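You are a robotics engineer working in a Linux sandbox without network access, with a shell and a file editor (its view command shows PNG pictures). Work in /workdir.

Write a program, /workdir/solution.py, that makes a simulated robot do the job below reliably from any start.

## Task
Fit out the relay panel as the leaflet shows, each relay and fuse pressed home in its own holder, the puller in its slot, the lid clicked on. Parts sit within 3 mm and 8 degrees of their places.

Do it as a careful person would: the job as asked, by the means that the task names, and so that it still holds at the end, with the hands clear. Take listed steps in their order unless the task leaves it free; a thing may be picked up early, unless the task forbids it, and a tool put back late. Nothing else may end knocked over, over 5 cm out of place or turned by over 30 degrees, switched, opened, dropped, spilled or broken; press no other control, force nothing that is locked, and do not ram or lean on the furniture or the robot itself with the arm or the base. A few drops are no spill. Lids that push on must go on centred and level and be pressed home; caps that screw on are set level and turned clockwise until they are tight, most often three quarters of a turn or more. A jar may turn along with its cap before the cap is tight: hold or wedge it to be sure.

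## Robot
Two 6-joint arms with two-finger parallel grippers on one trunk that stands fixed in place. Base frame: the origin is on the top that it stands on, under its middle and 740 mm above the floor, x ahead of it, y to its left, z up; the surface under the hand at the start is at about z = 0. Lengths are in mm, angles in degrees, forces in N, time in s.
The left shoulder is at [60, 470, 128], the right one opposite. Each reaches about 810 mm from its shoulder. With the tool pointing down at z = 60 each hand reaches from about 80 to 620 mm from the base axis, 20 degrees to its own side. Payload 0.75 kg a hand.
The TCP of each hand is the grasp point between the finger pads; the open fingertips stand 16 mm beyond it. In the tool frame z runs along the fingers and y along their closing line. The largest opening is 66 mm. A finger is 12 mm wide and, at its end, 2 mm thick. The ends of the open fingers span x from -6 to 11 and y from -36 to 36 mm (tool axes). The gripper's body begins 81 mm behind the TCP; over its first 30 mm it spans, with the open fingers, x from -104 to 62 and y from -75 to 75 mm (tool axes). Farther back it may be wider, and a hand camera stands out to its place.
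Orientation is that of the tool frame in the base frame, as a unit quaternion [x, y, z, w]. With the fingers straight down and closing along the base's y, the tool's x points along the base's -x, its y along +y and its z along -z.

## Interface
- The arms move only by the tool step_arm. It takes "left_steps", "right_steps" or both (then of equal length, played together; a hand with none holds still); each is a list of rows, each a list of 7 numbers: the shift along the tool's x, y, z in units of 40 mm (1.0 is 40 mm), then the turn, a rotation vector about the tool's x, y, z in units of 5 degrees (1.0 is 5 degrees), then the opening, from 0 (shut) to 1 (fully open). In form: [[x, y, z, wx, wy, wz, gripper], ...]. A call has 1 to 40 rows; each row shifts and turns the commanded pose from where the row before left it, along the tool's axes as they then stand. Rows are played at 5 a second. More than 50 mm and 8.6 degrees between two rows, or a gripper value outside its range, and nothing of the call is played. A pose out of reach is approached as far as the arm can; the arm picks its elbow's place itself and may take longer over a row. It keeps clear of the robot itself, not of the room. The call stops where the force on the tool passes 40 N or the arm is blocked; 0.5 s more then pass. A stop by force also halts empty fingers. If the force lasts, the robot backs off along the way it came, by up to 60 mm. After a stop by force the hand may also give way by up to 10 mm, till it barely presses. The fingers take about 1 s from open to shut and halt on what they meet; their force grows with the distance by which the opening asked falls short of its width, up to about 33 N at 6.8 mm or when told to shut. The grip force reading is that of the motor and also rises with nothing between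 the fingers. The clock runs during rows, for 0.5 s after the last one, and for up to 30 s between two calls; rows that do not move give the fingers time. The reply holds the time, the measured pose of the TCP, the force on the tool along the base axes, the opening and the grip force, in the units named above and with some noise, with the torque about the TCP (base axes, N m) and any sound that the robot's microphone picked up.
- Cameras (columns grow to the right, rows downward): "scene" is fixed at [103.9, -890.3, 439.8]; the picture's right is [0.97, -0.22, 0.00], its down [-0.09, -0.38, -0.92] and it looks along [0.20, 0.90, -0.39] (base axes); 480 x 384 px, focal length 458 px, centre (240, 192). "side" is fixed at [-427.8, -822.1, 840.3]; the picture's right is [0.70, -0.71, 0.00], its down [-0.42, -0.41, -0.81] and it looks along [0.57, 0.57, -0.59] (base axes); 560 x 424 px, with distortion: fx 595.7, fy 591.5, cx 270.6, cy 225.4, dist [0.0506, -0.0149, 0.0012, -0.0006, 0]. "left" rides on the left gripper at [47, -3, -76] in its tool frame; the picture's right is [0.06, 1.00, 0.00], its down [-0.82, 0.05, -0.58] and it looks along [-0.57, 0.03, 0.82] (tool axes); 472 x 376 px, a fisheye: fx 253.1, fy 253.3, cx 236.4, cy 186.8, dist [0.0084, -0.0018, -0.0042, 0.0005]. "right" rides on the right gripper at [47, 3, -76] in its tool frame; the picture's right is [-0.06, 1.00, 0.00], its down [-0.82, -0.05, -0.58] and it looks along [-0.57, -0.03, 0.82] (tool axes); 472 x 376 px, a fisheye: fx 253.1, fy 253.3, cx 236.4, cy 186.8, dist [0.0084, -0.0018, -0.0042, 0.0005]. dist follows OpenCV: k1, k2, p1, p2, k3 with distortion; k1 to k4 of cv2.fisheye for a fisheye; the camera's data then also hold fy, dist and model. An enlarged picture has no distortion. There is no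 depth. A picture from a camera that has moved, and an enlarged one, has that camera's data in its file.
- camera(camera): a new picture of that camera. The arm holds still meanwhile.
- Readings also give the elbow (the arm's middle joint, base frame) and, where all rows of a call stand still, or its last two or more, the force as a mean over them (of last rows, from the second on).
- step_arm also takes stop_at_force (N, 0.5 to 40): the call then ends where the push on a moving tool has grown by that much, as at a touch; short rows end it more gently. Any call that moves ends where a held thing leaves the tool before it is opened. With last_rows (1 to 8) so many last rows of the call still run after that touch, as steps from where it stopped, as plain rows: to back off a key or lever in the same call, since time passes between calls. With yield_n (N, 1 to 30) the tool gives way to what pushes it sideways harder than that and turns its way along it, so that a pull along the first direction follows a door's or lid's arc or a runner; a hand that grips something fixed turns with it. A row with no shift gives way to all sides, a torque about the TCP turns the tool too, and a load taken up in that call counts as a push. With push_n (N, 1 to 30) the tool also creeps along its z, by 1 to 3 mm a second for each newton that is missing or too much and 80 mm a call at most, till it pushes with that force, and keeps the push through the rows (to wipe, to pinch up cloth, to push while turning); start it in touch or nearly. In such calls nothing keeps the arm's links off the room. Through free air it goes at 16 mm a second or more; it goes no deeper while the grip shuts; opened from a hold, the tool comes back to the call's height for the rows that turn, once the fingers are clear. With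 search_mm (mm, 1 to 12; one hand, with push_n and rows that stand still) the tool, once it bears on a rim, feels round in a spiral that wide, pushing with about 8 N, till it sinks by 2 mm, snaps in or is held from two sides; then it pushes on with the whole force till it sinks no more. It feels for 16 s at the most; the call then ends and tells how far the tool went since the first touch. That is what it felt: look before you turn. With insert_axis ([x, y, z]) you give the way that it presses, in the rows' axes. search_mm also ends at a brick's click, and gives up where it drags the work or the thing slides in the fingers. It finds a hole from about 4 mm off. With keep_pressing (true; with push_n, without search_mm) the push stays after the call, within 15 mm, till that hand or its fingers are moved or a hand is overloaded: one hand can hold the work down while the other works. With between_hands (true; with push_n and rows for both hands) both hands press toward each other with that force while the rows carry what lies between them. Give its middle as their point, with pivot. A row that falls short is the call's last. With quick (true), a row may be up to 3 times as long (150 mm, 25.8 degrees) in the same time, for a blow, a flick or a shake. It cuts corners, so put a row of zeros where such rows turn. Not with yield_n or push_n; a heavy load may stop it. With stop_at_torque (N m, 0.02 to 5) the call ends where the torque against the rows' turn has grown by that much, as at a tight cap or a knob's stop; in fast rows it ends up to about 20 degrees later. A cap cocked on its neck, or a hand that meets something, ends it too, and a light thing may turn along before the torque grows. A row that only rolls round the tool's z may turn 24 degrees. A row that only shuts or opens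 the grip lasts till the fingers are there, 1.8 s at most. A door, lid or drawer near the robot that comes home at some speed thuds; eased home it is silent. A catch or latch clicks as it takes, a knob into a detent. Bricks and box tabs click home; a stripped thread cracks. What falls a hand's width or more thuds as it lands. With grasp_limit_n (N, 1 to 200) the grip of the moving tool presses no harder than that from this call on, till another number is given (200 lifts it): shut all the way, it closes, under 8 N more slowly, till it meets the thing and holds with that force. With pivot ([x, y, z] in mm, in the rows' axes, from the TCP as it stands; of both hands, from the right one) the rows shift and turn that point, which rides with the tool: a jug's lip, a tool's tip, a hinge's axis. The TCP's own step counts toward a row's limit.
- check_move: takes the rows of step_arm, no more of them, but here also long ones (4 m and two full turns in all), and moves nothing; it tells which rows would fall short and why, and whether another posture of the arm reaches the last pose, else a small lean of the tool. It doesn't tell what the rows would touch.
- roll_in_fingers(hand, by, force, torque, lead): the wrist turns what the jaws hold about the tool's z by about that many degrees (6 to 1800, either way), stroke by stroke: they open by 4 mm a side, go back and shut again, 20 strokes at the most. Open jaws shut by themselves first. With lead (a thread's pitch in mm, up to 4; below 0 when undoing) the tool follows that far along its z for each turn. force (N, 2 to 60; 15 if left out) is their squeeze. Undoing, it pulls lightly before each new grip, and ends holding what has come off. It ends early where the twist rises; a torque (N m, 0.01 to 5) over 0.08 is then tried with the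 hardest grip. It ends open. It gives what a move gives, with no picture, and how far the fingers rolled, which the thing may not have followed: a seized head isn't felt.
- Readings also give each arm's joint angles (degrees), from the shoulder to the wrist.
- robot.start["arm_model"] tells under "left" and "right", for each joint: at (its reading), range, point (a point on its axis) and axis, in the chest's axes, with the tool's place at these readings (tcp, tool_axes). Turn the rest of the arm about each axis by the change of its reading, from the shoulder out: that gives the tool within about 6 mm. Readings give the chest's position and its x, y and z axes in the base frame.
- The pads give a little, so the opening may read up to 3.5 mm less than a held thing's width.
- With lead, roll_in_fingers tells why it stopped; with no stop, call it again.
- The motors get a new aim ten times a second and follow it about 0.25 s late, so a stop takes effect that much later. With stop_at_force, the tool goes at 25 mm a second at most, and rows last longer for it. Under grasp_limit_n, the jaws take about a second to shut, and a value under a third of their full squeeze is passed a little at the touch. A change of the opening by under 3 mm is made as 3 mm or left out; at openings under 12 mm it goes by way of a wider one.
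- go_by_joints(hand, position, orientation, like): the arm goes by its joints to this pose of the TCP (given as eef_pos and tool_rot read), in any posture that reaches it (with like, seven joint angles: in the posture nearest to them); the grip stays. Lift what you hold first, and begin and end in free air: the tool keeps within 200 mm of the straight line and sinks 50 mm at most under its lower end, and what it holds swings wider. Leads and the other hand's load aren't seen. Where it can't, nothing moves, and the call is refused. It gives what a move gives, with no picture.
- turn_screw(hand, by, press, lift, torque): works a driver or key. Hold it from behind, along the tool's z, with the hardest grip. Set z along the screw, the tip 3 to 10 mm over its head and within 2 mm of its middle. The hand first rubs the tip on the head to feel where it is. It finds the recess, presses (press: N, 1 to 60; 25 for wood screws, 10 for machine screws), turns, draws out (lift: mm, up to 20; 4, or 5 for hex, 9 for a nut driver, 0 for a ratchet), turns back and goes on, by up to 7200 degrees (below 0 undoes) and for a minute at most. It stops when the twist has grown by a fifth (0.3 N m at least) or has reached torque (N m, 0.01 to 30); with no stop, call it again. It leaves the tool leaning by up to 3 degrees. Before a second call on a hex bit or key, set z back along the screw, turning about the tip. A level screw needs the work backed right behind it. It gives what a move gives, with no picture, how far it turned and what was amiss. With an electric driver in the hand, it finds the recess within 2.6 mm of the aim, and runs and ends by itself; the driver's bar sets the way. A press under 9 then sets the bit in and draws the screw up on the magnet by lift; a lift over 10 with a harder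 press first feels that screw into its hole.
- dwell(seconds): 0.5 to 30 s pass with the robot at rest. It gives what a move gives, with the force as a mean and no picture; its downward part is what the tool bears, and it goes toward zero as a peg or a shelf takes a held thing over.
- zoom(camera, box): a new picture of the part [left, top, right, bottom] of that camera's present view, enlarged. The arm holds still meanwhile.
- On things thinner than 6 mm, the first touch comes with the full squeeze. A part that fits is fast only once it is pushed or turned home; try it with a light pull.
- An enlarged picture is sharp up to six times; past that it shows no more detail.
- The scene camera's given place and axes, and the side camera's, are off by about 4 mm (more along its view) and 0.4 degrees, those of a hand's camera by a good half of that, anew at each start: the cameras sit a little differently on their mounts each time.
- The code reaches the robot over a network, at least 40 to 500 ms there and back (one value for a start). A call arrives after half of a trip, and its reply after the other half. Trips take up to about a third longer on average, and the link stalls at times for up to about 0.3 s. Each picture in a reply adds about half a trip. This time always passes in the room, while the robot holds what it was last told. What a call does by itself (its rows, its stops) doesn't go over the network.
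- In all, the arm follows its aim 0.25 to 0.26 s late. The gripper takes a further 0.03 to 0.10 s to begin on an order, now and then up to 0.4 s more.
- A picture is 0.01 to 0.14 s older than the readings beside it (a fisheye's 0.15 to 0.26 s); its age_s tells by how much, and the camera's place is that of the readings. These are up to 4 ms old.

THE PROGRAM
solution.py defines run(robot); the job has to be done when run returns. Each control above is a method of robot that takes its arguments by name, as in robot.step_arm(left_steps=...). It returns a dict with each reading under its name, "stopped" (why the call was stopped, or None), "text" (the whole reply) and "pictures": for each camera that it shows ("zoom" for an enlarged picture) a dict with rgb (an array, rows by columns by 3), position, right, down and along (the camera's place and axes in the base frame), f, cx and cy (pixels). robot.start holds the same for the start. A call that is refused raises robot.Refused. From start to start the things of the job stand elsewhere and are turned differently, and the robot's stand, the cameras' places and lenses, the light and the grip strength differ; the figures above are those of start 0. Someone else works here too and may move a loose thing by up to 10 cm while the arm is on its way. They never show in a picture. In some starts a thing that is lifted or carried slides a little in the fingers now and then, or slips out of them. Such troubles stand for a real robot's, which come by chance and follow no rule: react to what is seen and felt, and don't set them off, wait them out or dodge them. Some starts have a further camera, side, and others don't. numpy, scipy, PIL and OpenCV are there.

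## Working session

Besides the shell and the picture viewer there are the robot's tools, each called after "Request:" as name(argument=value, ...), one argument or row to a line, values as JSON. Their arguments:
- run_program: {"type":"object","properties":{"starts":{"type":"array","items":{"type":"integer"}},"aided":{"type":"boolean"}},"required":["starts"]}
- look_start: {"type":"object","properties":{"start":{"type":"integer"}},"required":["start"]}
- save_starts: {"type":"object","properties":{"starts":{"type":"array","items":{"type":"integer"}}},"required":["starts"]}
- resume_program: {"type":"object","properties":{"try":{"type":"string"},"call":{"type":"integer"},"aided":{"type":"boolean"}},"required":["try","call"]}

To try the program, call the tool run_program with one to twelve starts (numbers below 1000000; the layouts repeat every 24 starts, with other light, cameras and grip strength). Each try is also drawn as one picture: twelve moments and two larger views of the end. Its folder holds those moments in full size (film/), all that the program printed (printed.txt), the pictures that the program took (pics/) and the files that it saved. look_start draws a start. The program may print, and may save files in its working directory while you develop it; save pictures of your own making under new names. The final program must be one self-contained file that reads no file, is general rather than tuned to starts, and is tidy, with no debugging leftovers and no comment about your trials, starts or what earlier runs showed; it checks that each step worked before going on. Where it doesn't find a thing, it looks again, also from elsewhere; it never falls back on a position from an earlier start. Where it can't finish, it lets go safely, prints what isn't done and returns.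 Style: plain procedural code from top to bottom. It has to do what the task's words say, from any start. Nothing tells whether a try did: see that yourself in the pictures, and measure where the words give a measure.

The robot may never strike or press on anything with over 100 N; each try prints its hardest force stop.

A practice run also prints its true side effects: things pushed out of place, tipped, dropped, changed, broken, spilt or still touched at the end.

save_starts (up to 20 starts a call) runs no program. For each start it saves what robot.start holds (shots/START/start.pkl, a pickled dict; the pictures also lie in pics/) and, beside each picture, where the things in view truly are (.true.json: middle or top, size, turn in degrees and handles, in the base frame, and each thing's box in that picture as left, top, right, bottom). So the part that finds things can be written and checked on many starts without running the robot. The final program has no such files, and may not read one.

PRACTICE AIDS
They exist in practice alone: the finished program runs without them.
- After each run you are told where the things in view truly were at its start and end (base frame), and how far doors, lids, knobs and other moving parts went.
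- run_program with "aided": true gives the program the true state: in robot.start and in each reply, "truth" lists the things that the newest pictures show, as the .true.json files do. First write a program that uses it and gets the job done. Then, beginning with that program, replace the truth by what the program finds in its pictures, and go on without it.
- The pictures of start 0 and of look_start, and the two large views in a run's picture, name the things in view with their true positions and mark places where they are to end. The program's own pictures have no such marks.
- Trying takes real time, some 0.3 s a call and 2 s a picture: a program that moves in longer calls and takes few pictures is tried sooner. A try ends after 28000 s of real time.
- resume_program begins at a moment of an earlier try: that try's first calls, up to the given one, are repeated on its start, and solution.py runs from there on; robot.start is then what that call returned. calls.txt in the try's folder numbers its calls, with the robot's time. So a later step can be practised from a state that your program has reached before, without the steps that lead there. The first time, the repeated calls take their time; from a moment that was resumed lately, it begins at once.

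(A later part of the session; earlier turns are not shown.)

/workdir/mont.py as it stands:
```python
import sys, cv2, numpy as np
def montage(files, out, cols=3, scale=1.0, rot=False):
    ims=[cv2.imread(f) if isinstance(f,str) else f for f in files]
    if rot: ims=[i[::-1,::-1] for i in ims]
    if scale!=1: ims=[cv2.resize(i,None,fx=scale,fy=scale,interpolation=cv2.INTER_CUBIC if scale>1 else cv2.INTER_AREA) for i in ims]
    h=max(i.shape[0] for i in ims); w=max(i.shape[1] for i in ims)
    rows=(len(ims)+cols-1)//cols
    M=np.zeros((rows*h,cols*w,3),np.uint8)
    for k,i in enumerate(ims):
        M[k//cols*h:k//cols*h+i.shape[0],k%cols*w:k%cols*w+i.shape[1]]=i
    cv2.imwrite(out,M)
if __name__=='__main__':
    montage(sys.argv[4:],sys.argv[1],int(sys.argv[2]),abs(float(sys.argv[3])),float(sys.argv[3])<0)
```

```bash
cd /workdir/dev; cat src/60_look* src/65_plan*
```

```text
# ---------------------------------------------------------------- looking

# yaw, tilt, distance and sideways aim of the views from which an arm learns its errors
PANEL_VIEWS = ((90, 20, 260, 30), (90, 50, 260, 30), (90, 35, 180, -30), (135, 30, 210, 30), (180, 10, 200, 40),
               (20, 35, 190, 50), (-10, 10, 230, 50), (-90, -15, 230, 50), (-110, -30, 280, 30))
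TABLE_VIEWS = ((120, 110), (130, 300), (300, 480), (330, 270), (470, 130), (540, 380))


def view_table(hand, spots):
    pictures = []
    for x, y in spots:
        if go_to_view(hand, np.array([x, y * SIDE[hand], 0.0]), 320) is not None:
            pictures.append(photo(hand))
    return pictures


def get_bearings():
    """Finds the panel, learns each arm's errors from it and maps the table; tells whether all that worked."""
    PANEL["pose"] = pose(np.eye(3), [295, 0, PANEL_HEIGHT])
    furnish()
    ROOM.update(racks=[], seated=[], unseen=[box(np.eye(4), (-100, -700, 0), (800, 700, 62))],
                leaflet=[box(pose(ry(np.radians(20)), [450, 0, 0]), (0, -430, -50), (250, 190, 310))])
    pictures = []
    for hand in HANDS:
        own, side = [], SIDE[hand]
        for yaw, tilt, distance, aside in PANEL_VIEWS:
            T = viewing(apply(PANEL["pose"], [0, aside * side, 0]), tool_turn(side * yaw, tilt), distance, (-0.57, 0, 0.82))
            if not travel(hand, T, rest=2, margin=15):
                continue
            own.append(photo(hand))
            first = not PANEL["sights"]
            seen = sight_panel(own[-1], 150, range(-18, 19, 3)) if first else sight_panel(own[-1], 40)
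            if seen is not None:
                if first:
                    x, y, _, _, _, turn = twist_of(camera_of(own[-1]) @ inv(seen))
                    PANEL["pose"] = twist([x, y, PANEL_HEIGHT, 0, 0, turn])
                calibrate()
        if sum(sight["hand"] == hand for sight in PANEL["sights"]) < 3:
            return False
        wide = view_table(hand, TABLE_VIEWS)
        for picture in wide:
            sight_panel(picture, 20, least=15)
        calibrate()
        ARM[hand]["tint"] = table_tint(own + wide)
        pictures += own + wide
    say("sights", len(PANEL["sights"]), calibrate().std(), PANEL["pose"][:3, 3])  # dev
    furnish()
    draw_map(pictures)
    if not find_furniture():
        return False
    del ROOM["unseen"]
    spot_all()
    return True


def spot_all():
    for part in PARTS:
        set_pose(part, None)
        if part["kind"] == "lid":
            spot_lid(part)
        elif part["kind"] == "puller" and not part.get("disturbed"):
            spot_puller(part)
    spot_parts()
    keep("map", map=np.uint8(np.clip(MAP["colours"] * 190, 0, 255)), st=state())  # dev


def survey():
    """Maps the table anew."""
    say("SURVEY")  # dev
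    pictures = [picture for hand in HANDS for picture in view_table(hand, ((300, 40), (190, 20)) + TABLE_VIEWS)]
    if pictures:
        draw_map(pictures)
        spot_all()


def colour_seen(views, kind, T):
    """Of the colours that such parts have, the one that this part shows."""
    colour = body_colour(views, kind, T)
    hue, saturation = hue_of(colour)
    names = sorted({colour_of(name) for name, its_kind, *_ in HOLDERS if its_kind == kind})
    if kind == "cube" and (saturation < 0.4 or colour.max() < 0.3):
        return "black" if colour.max() < 0.38 else "grey"
    if kind == "puller" or (kind == "mini" and saturation < 0.22):
        return "white"
    telling = {"red": -4, "orange": 12}
    return min((name for name in names if name in HUES), key=lambda name: abs((hue - telling.get(name, HUES[name][0]) + 180) % 360 - 180))


def is_level(T):
    return np.abs(T[2, :3]).max() > 0.9998


def levelled(views, part, T):
    """The pose made level, unless the part leans on something."""
    kind, middle = part["kind"], middle_of(part["kind"], T)
    if abs(T[2, 2]) > 0.8:
        return T
    on_edge = abs(T[2, 0]) > 0.7
    level = lying(kind, *middle[:2], floor_at(middle), np.degrees(np.arctan2(T[1, 2], T[0, 2])), on_edge)
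    level = fit_part(views, kind, level, (2, 1.5, 1), (level, [0.3, 3, 3, 5, 0.1, 0.1] if on_edge else [3, 0.3, 3, 0.1, 5, 0.1]))
    propped = distances(apply(level, part_points(kind)), obstacles(part)).min() < 3
    return T if propped and (judge(views, kind, T) - judge(views, kind, level)) @ MERIT > 0.06 else level


def refit_upright(pictures, part):
    """The pose of the lid or the puller where it is thought to stand; None if it doesn't."""
    kind, views = part["kind"], [prepared(picture, part["colour"]) for picture in pictures]
    poses = []
    for shift in lattice([-5, 0, 5], [-5, 0, 5], [0]):
        start = shifted(part["pose"], shift)
        poses.append(fit_part(views, kind, start, (5, 4, 3, 2, 1.5, 1, 0.7), (start, [8, 8, 0.5, 0.1, 0.1, 5])))
    merits = [judge(views, kind, T) @ MERIT for T in poses]
    say("upright", kind, max(merits), twist_of(inv(part["pose"]) @ poses[int(np.argmax(merits))]))  # dev
    return poses[int(np.argmax(merits))] if max(merits) > 0.5 else None


def recognise(pictures, part, thorough):
    """The kind, colour and pose of what lies at a part's place; None if nothing fits."""
    if part["kind"] in ("lid", "puller") and part["pose"] is not None and part["pose"][2, 2] > 0.9:
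        T = refit_upright(pictures, part)
        return None if T is None else (part["kind"], part["colour"], T)
    colour, floor = part["colour"], float(floor_at(part["place"]))
    for _ in range(2):
        views, fits = [prepared(picture, colour) for picture in pictures], []
        for kind in sorted({part["kind"], "cube", "micro", "maxi", "mini"}, key=lambda k: (k != part["kind"], k)):
            place = recentred(views, kind, np.r_[part["place"][:2], floor + KINDS[kind]["body"][1] / 2])
            fits.append((*locate(views, kind, place, floor, thorough and kind == part["kind"]), kind))
            if fits[0][1] > 1.0:
                break
        T, merit, lead, kind = max(fits, key=lambda fit: fit[1] + 0.25 * (fit[3] == "puller"))
        supposed, colour = colour, colour_seen(views, kind, T)
        if colour == supposed:
            break
    say("see", kind, colour, merit, lead, middle_of(kind, T))  # dev
    if merit + 0.25 * (kind == "puller") < (0.85 if thorough else 0.98) or lead < (0.02 if thorough else 0.07):
        return None
    return kind, colour, levelled(views, dict(part, kind=kind) if kind != part["kind"] else part, T)


def look_at(part):
    """Looks closely at a part's place and notes what lies there; tells whether it is that part."""
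    place, pictures, rays, found = part["place"], [], [], None
    for count in range(3):
        slant = 35 if part["kind"] in ("lid", "puller") else 25 * min(count, 1)
        for hand in sorted(HANDS, key=lambda h: -SIDE[h] * place[1]):
            ray = go_to_view(hand, place, 205, rays, slant)
            if ray is not None:
                rays.append(ray)
                pictures.append(photo(hand, place, 110 if part["kind"] == "lid" else 90))
                break
        if count and pictures:
            found = recognise(pictures, part, count == 2)
            if found:
                break
    keep("look", pics=pictures, found=found, part=dict(part))  # dev
    twins = [other for other in PARTS if found and (other["kind"], other["colour"]) == found[:2]]
    set_pose(part, None)
    if twins:
        middle = middle_of(found[0], found[2])
        for other in PARTS:
            if other["place"] is not None and np.linalg.norm((other["place"] - middle)[:2]) < 12:
                set_pose(other, None)
        set_pose(min(twins, key=lambda other: (other is not part, other["pose"] is not None)), found[2])
    if part["pose"] is None:
        MAP["wrong"].append((part["name"], place))
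        part["disturbed"] = True
    spot_parts()
    return part["pose"] is not None


def find(name):
    """A loose part of that name with its pose freshly measured; None if there is none to be seen."""
    for turn in range(3):
        if turn:
            survey()
        for _ in range(3):
            spotted = [part for part in PARTS if part["name"] == name and part["place"] is not None]
            if not spotted:
                break
            part = min(spotted, key=lambda p: (p.get("failures", 0), p["pose"] is None))
            was_seen = part["pose"] is not None
            if look_at(part):
                return part
            if was_seen:
                break
    return None


# ---------------------------------------------------------------- choosing grips and places
# A part lies on its side, so it is taken with the tool leaning far over its head. Then it hangs
# blades down from a tool that leans the other way. If it doesn't lie right for that, it is moved first.

FINGERTIP = lattice([-1.8, 8.2], [0], [16])
CHANCE = np.random.default_rng(0)


def joint_cost(hand, T, rise):
    """Little if the joints are far from their ends at a pose and above it; infinite if they can't get there."""
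    q = joints_for(hand, T)
    if not within_limits(q):
        return np.inf
    q = np.array([q, joints_for(hand, shifted(T, UP * rise))])
    spare = np.degrees(np.minimum(q - JOINT_LOW, JOINT_HIGH - q)).min(0)
    return float(np.exp(-spare / 7).sum()) if np.all(spare > 0) else np.inf


def room_cost(hand, T, opening, boxes):
    """Little if the hand has room at a pose, where its tips may touch what lies under them; infinite if not."""
    points, raised = hand_points(opening), shifted(T, 2 * UP)
    margins, q = 0.06 * (16 - points[:, 2]), joints_for(hand, raised)
    if not within_limits(q) or clearance(hand, q, boxes, points, margins) < 1.2:
        return np.inf
    return 1.5 * np.exp(-(distances(apply(raised, points), boxes) - margins).min() / 5)


def allowed(hand, T):
    """Whether the robot lets the hand come so near its own foot."""
    if from_foot(hand, apply(T, hand_points(33))) > 155:
        return True
    start, above = ARM[hand]["q"], joints_for(hand, shifted(T, 100 * UP))
    poses = [ARM[hand]["command"]] + [forward(hand, start + (above - start) * share) for share in np.linspace(0.2, 1, 5)]
    poses.append(forward(hand, joints_for(hand, shifted(T, -4 * UP))))
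    rows = [row_between(A, B, 0.5) for A, B in zip(poses, poses[1:])]
    return "robot's body" not in LINK["robot"].check_move(**{hand + "_steps": rows})["text"]


def grip_pose(kind, P, R, point):
    """The tool pose whose pads hold a point of a part, raised if the fingertips would be lower than the part."""
    T = pose(R, apply(P, point) - R @ PAD)
    lowest = apply(P, part_points(kind))[:, 2].min()
    return shifted(T, UP * max(0, lowest - 0.3 - apply(T, FINGERTIP)[:, 2].min()))


def grip_width(kind, in_hand):
    w, t, body = KINDS[kind]["body"]
    return (w, t, body + blade_block(kind)[2])[int(np.abs(in_hand[1, :3]).argmax())]


def best_opening(hand, T, width, boxes):
    """The cost of taking or leaving a part at a pose, and how far to open for it."""
    roomy = room_cost(hand, T, width + 10, boxes)
    return (roomy, width + 10) if roomy < np.inf else (room_cost(hand, T, width + 5.5, boxes) + 1, width + 5.5)


def setting_cost(hand, kind, goal, in_hand, boxes):
    T = shifted(goal, UP * KINDS[kind]["short"]) @ inv(in_hand)
    cost = joint_cost(hand, T, 45)
    return cost + room_cost(hand, T, grip_width(kind, in_hand) + 6, boxes) if cost < np.inf else cost


def direct_plans(kind, P, index, boxes):
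    """The ways to take a part and set it home in one go, cheapest first: cost, hand, tool pose, opening, goal."""
    plans, upright = [], P[2, 2] > 0.9
    tilts = {0: 0, 15: 0.1, -15: 0.2, 27: 0.3, -27: 0.5, 38: 0.5, -38: 0.8} if upright else {38: 0, 44: 0.3, 33: 0.7, -48: 2}
    for axis in KINDS[kind]["axes"]:
        for yaw in ((90, 270), (0, 180))[axis]:
            for tilt, dislike in tilts.items():
                R = P[:3, :3] @ tool_turn(yaw, tilt)
                if R[2, 2] > -0.5 or abs(R[2, 1]) > 0.1:
                    continue
                T = grip_pose(kind, P, R, UP * KINDS[kind]["hold"])
                for hand in HANDS:
                    reach = joint_cost(hand, T, 45)
                    for goal in [holder_pose(index, k) for k in (0, 1)] if reach < np.inf else []:
                        setting = setting_cost(hand, kind, goal, inv(T) @ P, boxes)
                        if setting < np.inf:
                            taking, opening = best_opening(hand, T, KINDS[kind]["body"][axis], boxes)
                            plans.append((dislike + reach + setting + taking, hand, T, opening, goal))
    return sorted((plan for plan in plans if plan[0] < np.inf), key=lambda plan: plan[0])


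def moving_grips(kind, P, boxes):
    """The ways to take a part just to move it, cheapest first: cost, hand, tool pose, opening."""
    size, grips = KINDS[kind]["body"], []
    top = apply(P, part_points(kind))[:, 2].max()
    for axis, sign in [(axis, sign) for axis in range(3) for sign in (1, -1) if abs(P[2, axis]) < 0.62]:
        y = sign * P[:3, axis]
        z = (y[2] * y - UP) / np.sqrt(1 - y[2] ** 2)
        middle = UP * (size[2] - blade_block(kind)[2] * (axis == 2)) / 2
        along = np.cross(y, z) @ P[:3, :3]
        for tilt in (0, 15, -15, 30, -30, 42, -42, -50, -56):
            R = np.stack([np.cross(y, z), y, z], 1) @ ry(np.radians(tilt))
            for hand in HANDS:
                for slide, lift in ((0, 0), (0, 2), (0.2, 0), (-0.2, 0), (0, 5), (0.2, 3), (-0.2, 3), (0, 9)):
                    T = shifted(grip_pose(kind, P, R, middle + slide * along * size), lift * UP)
                    reach = joint_cost(hand, T, 30)
                    if reach == np.inf:
                        break
                    taking, opening = best_opening(hand, T, grip_width(kind, inv(T) @ P), boxes)
                    if taking < np.inf and apply(T, FINGERTIP)[:, 2].min() < top - 3:
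                        grips.append((reach + taking + abs(tilt) / 50 + 3 * (axis == 2) + 3 * abs(slide) + lift / 5, hand, T, opening))
                        break
    return sorted(grips, key=lambda grip: grip[0])


def put_pose(kind, S, in_hand):
    """The tool pose that lays a part down, or lets it fall a very little; None if the fingers are in the way."""
    T = S @ inv(in_hand)
    sunk = max(0, -0.3 - apply(T, FINGERTIP)[:, 2].min())
    return shifted(T, UP * sunk) if sunk < 3.5 and T[2, 2] < -0.5 else None


def resting_plan(part, index, grips, boxes):
    """The best of the grips (cost, hand, pose in the hand, ...) and a free place from which the part can go home."""
    kind, here = part["kind"], part["place"]
    spots = lattice(np.arange(90, 480, 12), np.arange(-480, 481, 12), [0])
    spots = spots[distances(spots + 8 * UP, boxes) > KINDS[kind]["blob"] + 25]
    plans, makeshifts = [], []
    for x, y, _ in spots[CHANCE.integers(len(spots), size=4000)]:
        S = lying(kind, x, y, 0, CHANCE.uniform(0, 360), kind in ("cube", "micro", "puller") and CHANCE.random() < 0.5)
        if kind == "puller" and CHANCE.random() < 0.5:
            S = pose(rz(CHANCE.uniform(0, 2 * np.pi)), [x, y, 0])
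        puts = []
        for grip in grips:
            for side in (S, S @ pose(rz(np.pi), 0)):
                T = put_pose(kind, side, grip[2])
                if T is not None and np.linalg.norm(T[:2, 3] - shoulder(grip[1])[:2]) > 220:
                    turned = np.degrees(np.arccos(np.clip(side[2, :3] @ part["pose"][2, :3], -1, 1)))
                    puts.append((grip[0] + joint_cost(grip[1], T, 30) + turned / 60 + np.hypot(x - here[0], y - here[1]) / 400, grip, T, side))
        for cost, grip, T, side in sorted(puts, key=lambda put: put[0])[:2]:
            cost += room_cost(grip[1], T, grip_width(kind, grip[2]) + 10, boxes) if cost < np.inf else 0
            if cost < np.inf:
                onward = direct_plans(kind, side, index, boxes)
                if onward:
                    plans.append((cost + 2 * onward[0][0], grip, T, side))
                makeshifts.append((cost + np.hypot(x - 190, y) / 30, grip, T, side))
                break
        if len(plans) >= 30:
            break
    return min(plans or makeshifts, key=lambda plan: plan[0], default=None)
```

```bash
cd /workdir/dev; cat src/70_insert* src/90_main*; ls ../runs | tail -30; ls ../start0/pics
```

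```text
# ---------------------------------------------------------------- taking and leaving

def hover_over(hand, T):
    """The pose over a working pose at which the opened hand is clear of everything."""
    boxes, points, hover = obstacles(), hand_points(66), shifted(T, 25 * UP)
    for height in (25, 35, 45, 60, 80):
        q = joints_for(hand, shifted(T, height * UP))
        if not within_limits(q):
            break
        hover = shifted(T, height * UP)
        if clearance(hand, q, boxes, points) > 18:
            break
    return hover


def lift_off(hand, T):
    """Takes the hand straight up from a working pose."""
    here, hover = tool_at(hand), hover_over(hand, T)
    if not follow(hand, line_path(hand, here, shifted(here, 9 * UP), 4) + line_path(hand, shifted(here, 9 * UP), hover), rest=0):
        resync(hand)


def holding(hand, part):
    return ARM[hand]["width"] > min(grip_width(part["kind"], part["in_hand"]), KINDS[part["kind"]]["body"][2]) - 4


def still_there(hand, part):
    """A last look from over the part, since it may have been moved while the hand was on its way."""
    kind, P = part["kind"], part["pose"]
    view = prepared(photo(hand, part["place"], 90), part["colour"])
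    T = fit_part([view], kind, P, (2, 1.5, 1), (P, [0.7, 0.7, 0.7, 1, 1, 1]))
    merit = judge([view], kind, T) @ MERIT
    say("there", merit, middle_of(kind, T) - part["place"])  # dev
    keep("there", pic=view["picture"], T=T, kind=kind, merit=merit)  # dev
    doubted, part["doubted"] = part.get("doubted"), part["place"]
    return merit > (0.35 if kind in ("lid", "puller") else 0.6) or (doubted is not None and np.linalg.norm(doubted - part["place"]) < 3)


def take(hand, part, T, opening):
    """Picks the part up; tells whether the hand holds it."""
    kind, P = part["kind"], part["pose"]
    ARM[hand]["grip"] = opening / 66
    if not travel(hand, hover_over(hand, T), rest=2) or not still_there(hand, part):
        return False
    over = apply(P, part_points(kind))[:, 2].max() - apply(T, FINGERTIP)[:, 2].min()
    slope = -T[2, 1] * T[:3, 1] * [1, 1, 0]
    arrived = go_line(hand, shifted(T, (UP + slope) * (over + 7)), 8) and creep(hand, shifted(T, slope * over), PAD, over + 2, 0.9)
    for share in (0.66, 0.33) if np.linalg.norm(slope) > 0.05 else ():
        arrived = arrived and creep(hand, shifted(T, slope * over * share), PAD, over * share, 1.5)
    arrived = arrived and creep(hand, T, PAD, 0, 1.5)
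    part["in_hand"] = shifted(inv(T) @ P, -(miss(hand, T, PAD) @ T[:3, :3]) * [1, 0, 1])
    say("take", hand, arrived, miss(hand, T, PAD), opening)  # dev
    if arrived:
        set_grip(hand, 0)
        say("width", ARM[hand]["width"], grip_width(kind, part["in_hand"]))  # dev
    held = arrived and holding(hand, part) and ARM[hand]["width"] < grip_width(kind, part["in_hand"]) + 2
    if not held:
        set_grip(hand, opening)
    lift_off(hand, T)
    if held and holding(hand, part):
        MAP["wrong"].append((part["name"], part["place"]))
        part.update(doubted=None, disturbed=True)
        return True
    return False


def put(hand, part, T):
    """Lays the held part down at a tool pose and lets it go; tells whether it got there."""
    kind = part["kind"]
    hover = hover_over(hand, T)
    if not (travel(hand, shifted(hover, 8 * UP), part) and go_line(hand, shifted(T, 6 * UP), 10) and holding(hand, part)):
        return False
    creep(hand, T, PAD, 0, 3.0)
    set_pose(part, shifted(T, miss(hand, T, PAD) * [1, 1, 0]) @ part["in_hand"])
    set_grip(hand, grip_width(kind, part["in_hand"]) + 10)
    lift_off(hand, T)
    return True


def put_aside(hand, part, index):
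    """Gets rid of a part that is still in the hand; if it has fallen, its place is forgotten."""
    for _ in range(3):
        if not holding(hand, part):
            break
        if part["kind"] == "lid":
            plan = (0, None, part["pose"] @ inv(part["in_hand"]))
        else:
            plan = resting_plan(part, index, [(0, hand, part["in_hand"])], obstacles(part))
        if plan and put(hand, part, plan[2]):
            return
    if not holding(hand, part):
        say("LOST", part["name"])  # dev
        set_pose(part, None)


def move(part, index):
    """Lays a part where it can be taken to its holder from; tells whether there was a grip for that."""
    kind, P, boxes = part["kind"], part["pose"], obstacles(part)
    grips = []
    for cost, hand, T, opening in moving_grips(kind, P, boxes)[:40]:
        if sum(grip[1] == hand for grip in grips) < 6 and allowed(hand, T):
            grips.append((cost + CHANCE.uniform(0, part.get("failures", 0)), hand, inv(T) @ P, T, opening))
    plan = resting_plan(part, index, grips, boxes) if grips else None
    if plan is None:
        return False
    _, (_, hand, _, T, opening), _, S = plan
    say("move", hand, plan[0], plan[1][0], round(np.degrees(np.arccos(-T[2, 2]))), middle_of(kind, S))  # dev
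    if not take(hand, part, T, opening):
        part["failures"] = part.get("failures", 0) + 1
        return True
    laid = put_pose(kind, S, part["in_hand"])
    if not put(hand, part, plan[2] if laid is None else laid):
        put_aside(hand, part, index)
    return True


# ---------------------------------------------------------------- setting a part into its holder

def watch(hand, target, working):
    """Puts the hand's camera where it sees aslant under the other hand, which is to take the working poses."""
    other, points, choices = other_than(hand), hand_points(66), []
    boxes = obstacles(more=[b for T in working for b in arm_boxes(other, joints_for(other, T))])
    leaning = np.arctan2(*-working[0][1::-1, 2])
    ARM[hand]["grip"] = 1.0
    for bearing in np.radians(np.arange(0, 360, 15)):
        off = np.degrees(np.arccos(np.cos(bearing - leaning))) if working[0][2, 2] > -0.98 else 125
        for rise, distance in lattice([28, 36, 46], [190, 240, 300], [0])[:, :2] if off > 70 else []:
            ray = rz(bearing) @ ry(-np.radians(rise))[:, 0]
            for yaw, tilt in lattice(np.degrees(bearing) + np.array([0, 150, 180, 210]), [-25, -10, 50], [0])[:, :2]:
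                T = pose(tool_turn(yaw, tilt), 0)
                T[:3, 3] = target + ray * distance - T[:3, :3] @ LENS
                seen = apply(inv(T @ ARM[hand]["mount"]), target)
                q = joints_for(hand, T)
                if abs(seen[0]) < 0.55 * seen[2] and -0.6 * seen[2] < seen[1] < 0.5 * seen[2] and within_limits(q, 2):
                    cost = 0.4 * abs(off - 125) + 0.6 * rise + 0.12 * distance + 0.1 * np.degrees(np.abs(q - ARM[hand]["q"])).max()
                    choices.append((cost, len(choices), T, q))
    around = target + lattice([-16, 16], [-16, 16], [-20, 20])
    for _, _, T, q in sorted(choices)[:200]:
        if (not behind_fingers(apply(inv(T), around), LENS, 66).any() and clearance(hand, q, boxes, points) > 30
                and travel(hand, T, rest=2, beside=True)):
            return True
    return False


def view_on_panel(hand, target, span, colour):
    """A close view whose camera is placed by the panel's marks around the target."""
    picture = photo(hand, target, span)
    view = prepared(picture, colour, on_table=False)
    C = fine_panel(picture, inv(PANEL["pose"]) @ view["camera"], (2.5, 1.5), (0.6, 0.05), 3)[0]
    return dict(view, camera=PANEL["pose"] @ C)


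def inspect(hand, part, watched):
    """Measures how the part sits in the hand; gives how well that agrees, and the error of the hand's reckoned pose."""
    kind = part["kind"]
    target = middle_of(kind, tool_at(hand) @ part["in_hand"])
    views = [view_on_panel(h, target, span, part["colour"]) for h, span in ((hand, 100), (other_than(hand), 90))[:1 + watched]]
    tool = views[0]["camera"] @ inv(ARM[hand]["mount"])
    views[0]["free"][:] = 1
    for view in views:
        view.update(holder=tool, opening=ARM[hand]["width"])
    along_fingers = np.abs(part["in_hand"][1, :3])
    spread = np.r_[2.0 - 1.3 * along_fingers, 0.8 + 4 * along_fingers]
    poses, merits = [], []
    for slips in (lattice([0], [0, 4, -4, 8, -8, 14, -14], [0]), lattice([-4, 0, 4], np.arange(-28, 29, 8), [-4, 0, 4])):
        for x, pitch, z in slips:
            start = tool @ twist_about(PAD, [x, 0, z, 0, pitch, 0]) @ part["in_hand"]
            poses.append(fit_part(views, kind, start, (3, 2, 1.5, 1, 0.7), (start, spread)))
            merits.append(judge(views, kind, poses[-1]) @ [1, 0.3, 0.5, 0])
        if max(merits) > 0.8:
            break
    say("inspect", watched, max(merits), twist_of(inv(tool @ part["in_hand"]) @ poses[int(np.argmax(merits))]), apply(tool @ inv(tool_at(hand)), target) - target)  # dev
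    part["in_hand"] = inv(tool) @ poses[int(np.argmax(merits))]
    keep("inspect", pics=[v["picture"] for v in views], cams=[v["camera"] for v in views], tool=tool, T=tool @ part["in_hand"], kind=kind, col=part["colour"], opening=ARM[hand]["width"], merit=max(merits))  # dev
    return max(merits), tool @ inv(tool_at(hand))


def work_in(hand, part, goal):
    """Feels the part into its holder and pushes it most of the way; tells whether it went in."""
    size = KINDS[part["kind"]]
    T, tip = goal @ inv(part["in_hand"]), apply(part["in_hand"], -size["blades"][3] * UP)

    def depth():
        return size["way"] - miss(hand, T, tip)[2]

    go_line(hand, shifted(T, UP * (size["way"] + 6)), 3)
    if not creep(hand, T, tip, size["way"] + 1.3, np.abs(goal[:2, :2]) @ [0.6, 0.35], 1.5):
        return False
    trace = []  # dev
    sent = depth()
    while sent - depth() < 2.5 and depth() < size["way"] - size["short"] and nudge(hand, T, tip, 0.7 if depth() < 2 else 1.5):
        sent += 0.7 if depth() < 2 else 1.5
        trace.append([0, *(miss(hand, T, tip) @ goal[:3, :3])[:2], depth(), ARM[hand]["force"][2]])  # dev
    T = shifted(T, miss(hand, T, tip) * [1, 1, 0])
    force, gained = 3.0, 0.0
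    while depth() < size["way"] - size["short"] and force < (30 if depth() > 2 else size["probe"]):
        before, force = depth(), force + 3
        if not nudge(hand, T, tip, gained, pressing(hand, ARM[hand]["q"], tip, 3)):
            break
        gained = max(depth() - before, 0)
        trace.append([force, *(miss(hand, T, tip) @ goal[:3, :3])[:2], depth(), ARM[hand]["force"][2]])  # dev
    entered = depth() > 0.45 * size["way"]
    say("work", entered, "touch", np.array([t for t in trace if not t[0]][-1:])[:, 1:4].ravel(), "depths", np.round([t[3] for t in trace if t[0]], 1), "heard", LINK["heard"])  # dev
    keep("work", trace=trace, kind=part["kind"])  # dev
    follow(hand, [ARM[hand]["q"]], free=False)
    return entered


def set_in(hand, part, goal):
    """Takes the held part to its holder and works it in; tells whether it is left there."""
    kind, way = part["kind"], KINDS[part["kind"]]["way"]
    T = goal @ inv(part["in_hand"])
    above = shifted(T, UP * (way + 12))
    if not (travel(hand, shifted(T, UP * (way + 38)), part) and go_line(hand, above, 8, rest=2)):
        return False
    watched = holding(hand, part) and watch(other_than(hand), middle_of(kind, above @ part["in_hand"]), [above, T])
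    for aside in ((0, 0), (0, 0), (0, 0.6), (0, -0.6), (0.9, 0), (-0.9, 0)):
        if not holding(hand, part):
            return False
        merit, error = inspect(hand, part, watched)
        aim = inv(error) @ goal @ twist([*aside, 0, 0, 0, 0])
        T = aim @ inv(part["in_hand"])
        if merit < 0.35 or setting_cost(hand, kind, shifted(aim, UP), part["in_hand"], obstacles(part)) == np.inf:
            break
        if work_in(hand, part, aim):
            set_pose(part, goal)
            set_grip(hand, grip_width(kind, part["in_hand"]) + 6)
            lift_off(hand, T)
            return True
        above = shifted(T, UP * (way + 12))
        go_line(hand, above, 5, rest=2)
    go_line(hand, shifted(above, 26 * UP))
    return False


def press_home(part, hands):
    """Presses on the part's head with shut fingertips; gives how far it then stands over its seat."""
    kind, boxes, choices = part["kind"], obstacles(part), []
    head, corners = apply(part["pose"], UP * KINDS[kind]["body"][2]), lattice([-1.8, 8.2], [-2, 2], [16])
    for hand in hands:
        for yaw, tilt, lean in lattice([0, 90, 180, 270], [0, 10, -10, 20, -20, 30, -30, 40], [0, 15, -15]):
            R = PANEL["pose"][:3, :3] @ tool_turn(yaw, tilt, lean)
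            point = corners[corners @ R[2] < (corners @ R[2]).min() + 0.1].mean(0)
            T = pose(R, head - R @ point)
            cost = joint_cost(hand, T, 35) + abs(tilt) / 30 + abs(lean) / 12 + 0.5 * hands.index(hand)
            choices.append((cost + np.abs(joints_for(hand, T) - ARM[hand]["q"]).max() / 4 if cost < np.inf else cost, hand, T, point))
    for cost, hand, T, point in sorted(choices, key=lambda choice: choice[0]):
        if cost == np.inf or room_cost(hand, T, 0, boxes) == np.inf:
            continue
        ARM[hand]["grip"] = 0.0
        if not (travel(hand, shifted(T, 32 * UP)) and go_line(hand, shifted(T, 12 * UP), 8)):
            continue
        creep(hand, T, point, 5.5, 0.8)
        sent = miss(hand, T, point)[2]
        while -4 < sent > miss(hand, T, point)[2] - 2.5 and nudge(hand, T, point, 1.5):
            sent -= 1.5
        trace = [miss(hand, T, point)[2]]  # dev
        gained = 0.0
        for force in (9, 15, 21, 27, 33):
            before = miss(hand, T, point)[2]
            if before < -2 or not nudge(hand, T, point, gained, pressing(hand, ARM[hand]["q"], point, 6)):
                break
            gained = max(before - miss(hand, T, point)[2], 0)
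            trace.append(miss(hand, T, point)[2])  # dev
            if force > 25 and miss(hand, T, point)[2] < 0.6:
                break
        height = miss(hand, T, point)[2]
        say("press", hand, round(np.degrees(np.arccos(-T[2, 2]))), np.round(trace, 1), miss(hand, T, point)[:2], ARM[hand]["force"], "heard", LINK["heard"])  # dev
        lift_off(hand, T)
        return height
    return np.inf


# ---------------------------------------------------------------- the job

def make_room(part, index):
    """Looks at the part's neighbours, or else moves the nearest one away; tells whether anything changed."""
    near = [other for other in PARTS if other is not part and other["kind"] not in ("lid", "puller")
            and other["place"] is not None and np.linalg.norm(other["place"] - part["place"]) < 75]
    for other in sorted(near, key=lambda o: (o["pose"] is not None, np.linalg.norm(o["place"] - part["place"]))):
        if other["pose"] is None:
            look_at(other)
            return True
        holder = [k for k, (name, *_) in enumerate(HOLDERS) if name == other["name"] and k not in PANEL["filled"]]
        if look_at(other) and move(other, holder[0]):
            return True
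    return False


def fit(name, index):
    """Brings a part of that name home to a holder (the lid has no index); tells whether it sits there."""
    for _ in range(12):
        part = find(name)
        if part is None:
            return False
        kind = part["kind"]
        plans = direct_plans(kind, part["pose"], index, obstacles(part)) if is_level(part["pose"]) else []
        plan = next((plan for plan in plans[:6] if allowed(plan[1], plan[2])), None)
        if plan is None or (plan[0] > 3.5 or part.get("failures", 0) % 3 == 2) and kind not in ("lid", "puller") and not part.get("staged"):
            part["staged"] = True
            if kind != "lid" and (move(part, index) or make_room(part, index)):
                continue
            if plan is None:
                return False
        _, hand, T, opening, goal = plan
        say("direct", hand, plan[0], round(np.degrees(np.arccos(-T[2, 2]))))  # dev
        if take(hand, part, T, opening):
            if not set_in(hand, part, goal):
                put_aside(hand, part, index)
            elif kind == "puller" or abs(press_home(part, [hand, other_than(hand)])) < 1.3:
                PARTS[:] = [other for other in PARTS if other is not part]
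                ROOM["seated"] += part_boxes(part)[:1]
                PANEL["filled"][index] = True
                return True
        part.update(failures=part.get("failures", 0) + 1, staged=False)
    return False


def run(robot):
    wake_arms(robot)
    draw_panel()
    PARTS[:] = [dict(name=name, kind=kind, colour=colour_of(name), place=None, pose=None)
                for name, kind, *_ in HOLDERS + [("lid", "lid")]]
    if not get_bearings():
        print("Nothing is done: the panel, the racks or the leaflet could not be made out.")
        return
    fit_all()


def fit_all():
    for index, (name, *_) in list(enumerate(HOLDERS)) * 2:
        if index not in PANEL["filled"]:
            mark(index)  # dev
            fit(name, index)
    if len(PANEL["filled"]) == len(HOLDERS):
        mark(None)  # dev
        fit("lid", None)
    for hand in HANDS:
        go_home(hand)
    print("Not done: " + ", ".join(part["name"] for part in PARTS) if PARTS else "The panel is fitted out and closed.")
005_start0
005_start8
006_start0
007_start0
008_start0
009_start0
010_start0
011_start0
012_start0
012_start1
012_start2
012_start3
012_start4
012_start5
012_start6
012_start7
012_start8
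012_start9
013_start0
014_start0
015_start0
016_start0
017_start0
018_start0
019_start0
020_start0
021_start0
022_start0
023_start0
024_start0
000_left.json
000_left.png
000_right.json
000_right.png
000_scene.json
000_scene.png
000_side.json
000_side.png
```

```bash
cd /workdir/dev; cat dv.py | head -60; cat m4.py; ls /tmp/*.pkl; cat m9.py | head -30; cat fake.py | head -40
```

```text
import sys,pickle,glob; sys.path.insert(0,'/workdir'); sys.path.insert(0,'/workdir/dev')
import lib
from lib import *
from mont import montage
np.set_printoptions(precision=2,suppress=True,linewidth=200)
def load(run): return pickle.load(open(glob.glob(f'/workdir/runs/{run}*/log.pkl')[0],'rb'))
def restore(st):
    for k,v in st.items():
        g=getattr(lib,k); g.clear(); (g.update if isinstance(v,dict) else g.extend)(v)
def bgr(p,g=1): return np.ascontiguousarray((255*(p['rgb'][...,::-1]/255.)**g).astype(np.uint8))
def line(im,p,C,X,col,s=1):
    uv=(project(p,apply(inv(C),X))+.5)*s-.5
    cv2.polylines(im,[np.round(uv*16).astype(np.int32)],False,col,1,cv2.LINE_AA,4)
def setup(run):
    D=load(run); restore(pickle.load(open('/workdir/dev/st.pkl','rb'))[int(run[9:])] if run.startswith('012') else [k for k in D['keep'] if k['name']=='state'][-1]['st'])
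    for k in D['keep']:
        if 'pic' in k: k['pic'].setdefault('opening',66.)
    for h in HANDS:
        if 'tint' not in ARM[h]: ARM[h]['tint']=table_tint([k['pic'] for k in D['keep'] if k['name'] in('cal','survey') and k['pic']['hand']==h])
    return D
def mapim(M,s=1): 
    im=np.uint8(np.clip(M[::-1,::-1,::-1]*190,0,255)); return np.ascontiguousarray(im if s==1 else cv2.resize(im,None,fx=s,fy=s,interpolation=cv2.INTER_CUBIC))

KIND={h[0]:h[1] for h in HOLDERS}
def colour(n): return 'white' if 'puller' in n else n.split()[-2]
def overlay(view,kind,T,span=60,size=200,g=.8):
    p=view['picture']; C=view['camera']; c=middle_of(kind,T); x=apply(inv(C),c); uv=project(p,x); k=size/(p['f']*span/np.linalg.norm(x))
    M=np.array([[k,0,size/2-k*uv[0]],[0,k,size/2-k*uv[1]]]); im=cv2.warpAffine(bgr(p,g),M,(size,size),flags=cv2.INTER_AREA if k<1 else cv2.INTER_CUBIC)
    m,a,l,o,rim,bl=seen_edges(kind,apply(inv(T),C[:3,3]))
    for mi,ai,li,r,b in zip(m,a,l,rim,bl):
        e=project(p,apply(inv(C)@T,[mi-ai*li*.3,mi+ai*li*.3]))@M[:,:2].T+M[:,2]
        cv2.line(im,*[tuple(int(v) for v in np.round(q*16)) for q in e],(0,255,0) if r else (255,0,255) if b else (255,255,0),1,cv2.LINE_AA,4)
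    return im
from dv import *
import sys,os
def furn():
    P=PANEL['pose']; ROOM.clear()
    ROOM['panel']=[box(P,(-65,-113,-34),(65,113,3.5))]
    ROOM['plate']=[box(P,(-74.5,-145,-34),(74.5,145,-28))]+[box(P,(x-6,y-6,-34),(x+6,y+6,-24)) for x in(-60,60) for y in(-133,133)]+[box(P,(65,y-8,-34),(84,y+8,-9)) for y in(70,35,-61)]
ims=[];Z=[]
for s in range(10):
    D=setup(f'012_start{s}'); furn()
    f=f'/tmp/map{s}.pkl'
    if not os.path.exists(f): draw_map([k['pic'] for k in D['keep'] if k['name'] in('cal','survey')]); pickle.dump(MAP,open(f,'wb'))
    MAP.update(pickle.load(open(f,'rb')))
    g=f'/tmp/room{s}.pkl'
    if not os.path.exists(g): find_furniture(); pickle.dump((dict(ROOM),MAP['leaflet'],find_lid()[1]),open(g,'wb'))
    R,MAP['leaflet'],L=pickle.load(open(g,'rb')); ROOM.update(R); MAP['leaflet']=MAP['leaflet'][0][0]@twist([-197.5,0,0,0,0,0]); b=ROOM['plate']; ROOM.update(plate=b[:1],bolts=b[1:5],glands=b[5:]); ROOM['seated']=[]; ROOM['lid']=[box(L,-np.array(LID_SIZE)*[.5,.5,0],np.array(LID_SIZE)*[.5,.5,1])]
    PARTS[:]=[dict(name=h[0],kind=h[1],colour=colour(h[0]),place=None,pose=None) for h in HOLDERS[:-1]]
    spot_parts()
    T={}
    for k in D['keep']:
        for t in k.get('truth') or []: T[(t['name'],round(t['centre'][0]/20),round(t['centre'][1]/20))]=t
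    E=[];bad=[]
    off=np.median([min((p['place']-t['centre'] for p in PARTS if p['place'] is not None),key=np.linalg.norm) for t in T.values()],0)
    for p in PARTS:
        c=[np.linalg.norm((p['place']-off-t['centre'])[:2]) for t in T.values() if colour(t['name'])==p['colour'] and (KIND[t['name']]=='mini')==(p['kind']=='mini') and 'puller' not in t['name']] if p['place'] is not None else [999]
        if c and min(c)>12: bad.append((p['name'],int(min(c))))
        elif c: E.append(min(c))
    pl=[t for t in T.values() if 'puller' in t['name']][0]
    print(s,'n',len(E),'max',np.round(max(E),1),'low',[(p['name'][6:-5],round(float(p['score']),2)) for p in PARTS if p['score']<.6],bad)
    im=mapim(MAP['colours']); px=lambda X:np.int32(np.round(np.array([599,399])-((np.array(X)[...,:2]-MAP_LOW)/CELL)[...,::-1]))
    for F,h in ROOM['racks']+[(L,np.array(LID_SIZE)/2)]: cv2.polylines(im,[px(apply(F,np.array([[1,1,0],[1,-1,0],[-1,-1,0],[-1,1,0]])*h))],True,(255,0,255),1)
    for p in PARTS:
        if p['place'] is not None: cv2.circle(im,tuple(int(v) for v in px(p['place'])),int(KINDS[p['kind']]['blob']),(0,0,0),1); cv2.putText(im,p['colour'][:3],tuple(int(v) for v in px(p['place'])+[8,-6]),0,.35,(0,0,0))
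    ims.append(im[20:])
    if s in (1,7,5,2):
        c={1:'black',7:'blue',5:'blue',2:'white'}[s]; a=np.uint8(map_likeness(c)*open_ground()*255)[::-1,::-1,None].repeat(3,2); y=int(299-PANEL['pose'][1,3]/2)
        Z.append(cv2.resize(np.hstack([mapim(MAP['colours'])[165:275,y-100:y+100],a[165:275,y-100:y+100]]),None,fx=2,fy=2))
a=[int(x) for x in sys.argv[1:]]
cv2.imwrite('/tmp/a.png',np.vstack([np.hstack([ims[i],ims[j]]) for i,j in zip(a[::2],a[1::2])]))
cv2.imwrite('/tmp/b.png',np.vstack(Z))
/tmp/O.pkl
/tmp/cal.pkl
/tmp/fit0.pkl
/tmp/fit1.pkl
/tmp/fit2.pkl
/tmp/fit3.pkl
/tmp/fit4.pkl
/tmp/fit5.pkl
/tmp/fit6.pkl
/tmp/fit7.pkl
/tmp/fit8.pkl
/tmp/fit9.pkl
/tmp/log.pkl
/tmp/map0.pkl
/tmp/map1.pkl
/tmp/map2.pkl
/tmp/map3.pkl
/tmp/map4.pkl
/tmp/map5.pkl
/tmp/map6.pkl
/tmp/map7.pkl
/tmp/map8.pkl
/tmp/map9.pkl
/tmp/room0.pkl
/tmp/room1.pkl
/tmp/room2.pkl
/tmp/room3.pkl
/tmp/room4.pkl
/tmp/room5.pkl
/tmp/room6.pkl
/tmp/room7.pkl
/tmp/room8.pkl
/tmp/room9.pkl
/tmp/st.pkl
from dv import *
import lib
D=load('023'); restore(D['keep'][-1]['st']); L=pickle.load(open('lid0.pkl','rb')); ARM['left']['tint']=np.array([1.12,.99,.88])
V=[prepared(k['pic'],'red') for k in D['keep'][:3]]
dims=np.array([60,10,22.]); T=L@pose(rz(np.pi/2),[0,0,36])
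for it in range(6):
    KINDS['lid']=dict(body=tuple(dims),round=1.0,blades=(0,0,0,0)); OUTLINES.pop('lid',None)
    T=fit_part(V,"lid",T,(4,2,1) if it==0 else (1.5,1),(L@pose(rz(np.pi/2),[0,0,T[2,3]]),[8,8,8,.05,.05,8]))
    f=[search_edges(v,'lid',T,1.5) for v in V]; e={k:np.concatenate([x[k] for x in f]) for k in f[0]}; m=e['rim']&(e['length']>0)
    sg=np.sign(e['middle']-UP*dims[2]/2)*(np.abs(e['middle']-UP*dims[2]/2)>dims/2-1.5)
    A=np.c_[e['out']*sg/2,e['out']][m]; d=np.linalg.lstsq(A,e['offset'][m],rcond=None)[0]; dims+=d[:3]; T=T@twist([d[3],d[4],d[5]-d[2]/2,0,0,0])
print(dims,twist_of(inv(L)@T@twist([0,0,0,0,0,-90])),judge(V,'lid',T))
ims=[]
def pv(p,F,mid,shape,cell):
    im=np.uint8(np.clip(plan_view(p,bgr(p,.55).astype(np.float32),inv(camera_of(p))@F,mid,shape,cell),0,255)); return im
K=D['keep']; F=pose(rz(np.arctan2(T[1,0],T[0,0])-np.pi/2),[T[0,3],T[1,3],0])
for p,F_,mid in((K[3]['pic'],F,(-60,108,0)),(K[4]['pic'],F,(60,-108,0)),(K[5]['pic'],PANEL['pose'],(-60,108,0)),(K[7]['pic'],PANEL['pose'],(0,108,0))):
    im=pv(p,F_,mid,(301,301),.1); print(apply(inv(F_),camera_of(p)[:3,3])-mid)
    for k in range(0,301,10): cv2.line(im,(k,148-(k%50==0)*4),(k,152),(0,255,0)); cv2.line(im,(148-(k%50==0)*4,k),(152,k),(0,255,0))
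    ims.append(im)
cv2.imwrite('/tmp/a.png',np.hstack(ims))
# a kinematic stand-in for the robot, to catch crashes before a real run
import sys,pickle,runpy,time; sys.path.insert(0,'/workdir')
import numpy as np
from scipy.spatial.transform import Rotation
import solution as S
class Fake:
    class Refused(Exception): pass
    def __init__(s,n=0):
        s.start=pickle.load(open(f'/workdir/shots/{n}/start.pkl','rb')); s.T={h:S.read_pose(s.start,h) for h in S.HANDS}; s.g={h:1 for h in S.HANDS}; s.t=0
        s.M={h:S.inv(s.T[h])@S.stated_camera(s.start['pictures'][h]) for h in S.HANDS}
    def reply(s):
        r=dict(stopped=None,text='',clock=s.t)
        for h in S.HANDS: r.update({h+'_eef_pos':s.T[h][:3,3],h+'_tool_rot':Rotation.from_matrix(s.T[h][:3,:3]).as_quat(),h+'_grip_width':66*s.g[h],h+'_contact_force':[0,0,0]})
        return r
    def step_arm(s,**kw):
        for h in S.HANDS:
            for r in kw.get(h+'_steps',[]):
                assert np.linalg.norm(r[:3])*40<=50 and np.linalg.norm(r[3:6])*5<=8.6,r
                s.T[h]=s.T[h]@S.twist(np.r_[np.array(r[:3])*40,np.array(r[3:6])*5]); s.g[h]=r[6]; s.t+=.2
        s.t+=.7
        return s.reply()
    def camera(s,camera,box=None):
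        C=s.T[camera]@s.M[camera]; p=dict(s.start['pictures'][camera],position=C[:3,3],right=C[:3,0],down=C[:3,1],along=C[:3,2])
        return dict(pictures={camera:p,'zoom':p},truth=[dict(name='a',centre=[300,200,3]),dict(name='b',centre=[460,-100,3]),dict(name='c',centre=[-8,105,3]),dict(name='c',centre=[120,-330,3]),dict(name='c',centre=[630,330,3])])
    zoom=camera
    def go_by_joints(s,hand,position,orientation,like=None):
        s.T[hand]=S.pose(Rotation.from_quat(orientation).as_matrix(),position); return s.reply()
if __name__=='__main__':
    S.sight_panel=lambda p,*a: (S.PANEL['sights'].append((p['hand'],p['q'],S.stated_camera(p),S.inv(S.PANEL['pose'])@S.stated_camera(p))),S.PANEL['sights'][-1][3])[1]
    import os; os.chdir('/tmp'); S.run(Fake())
```

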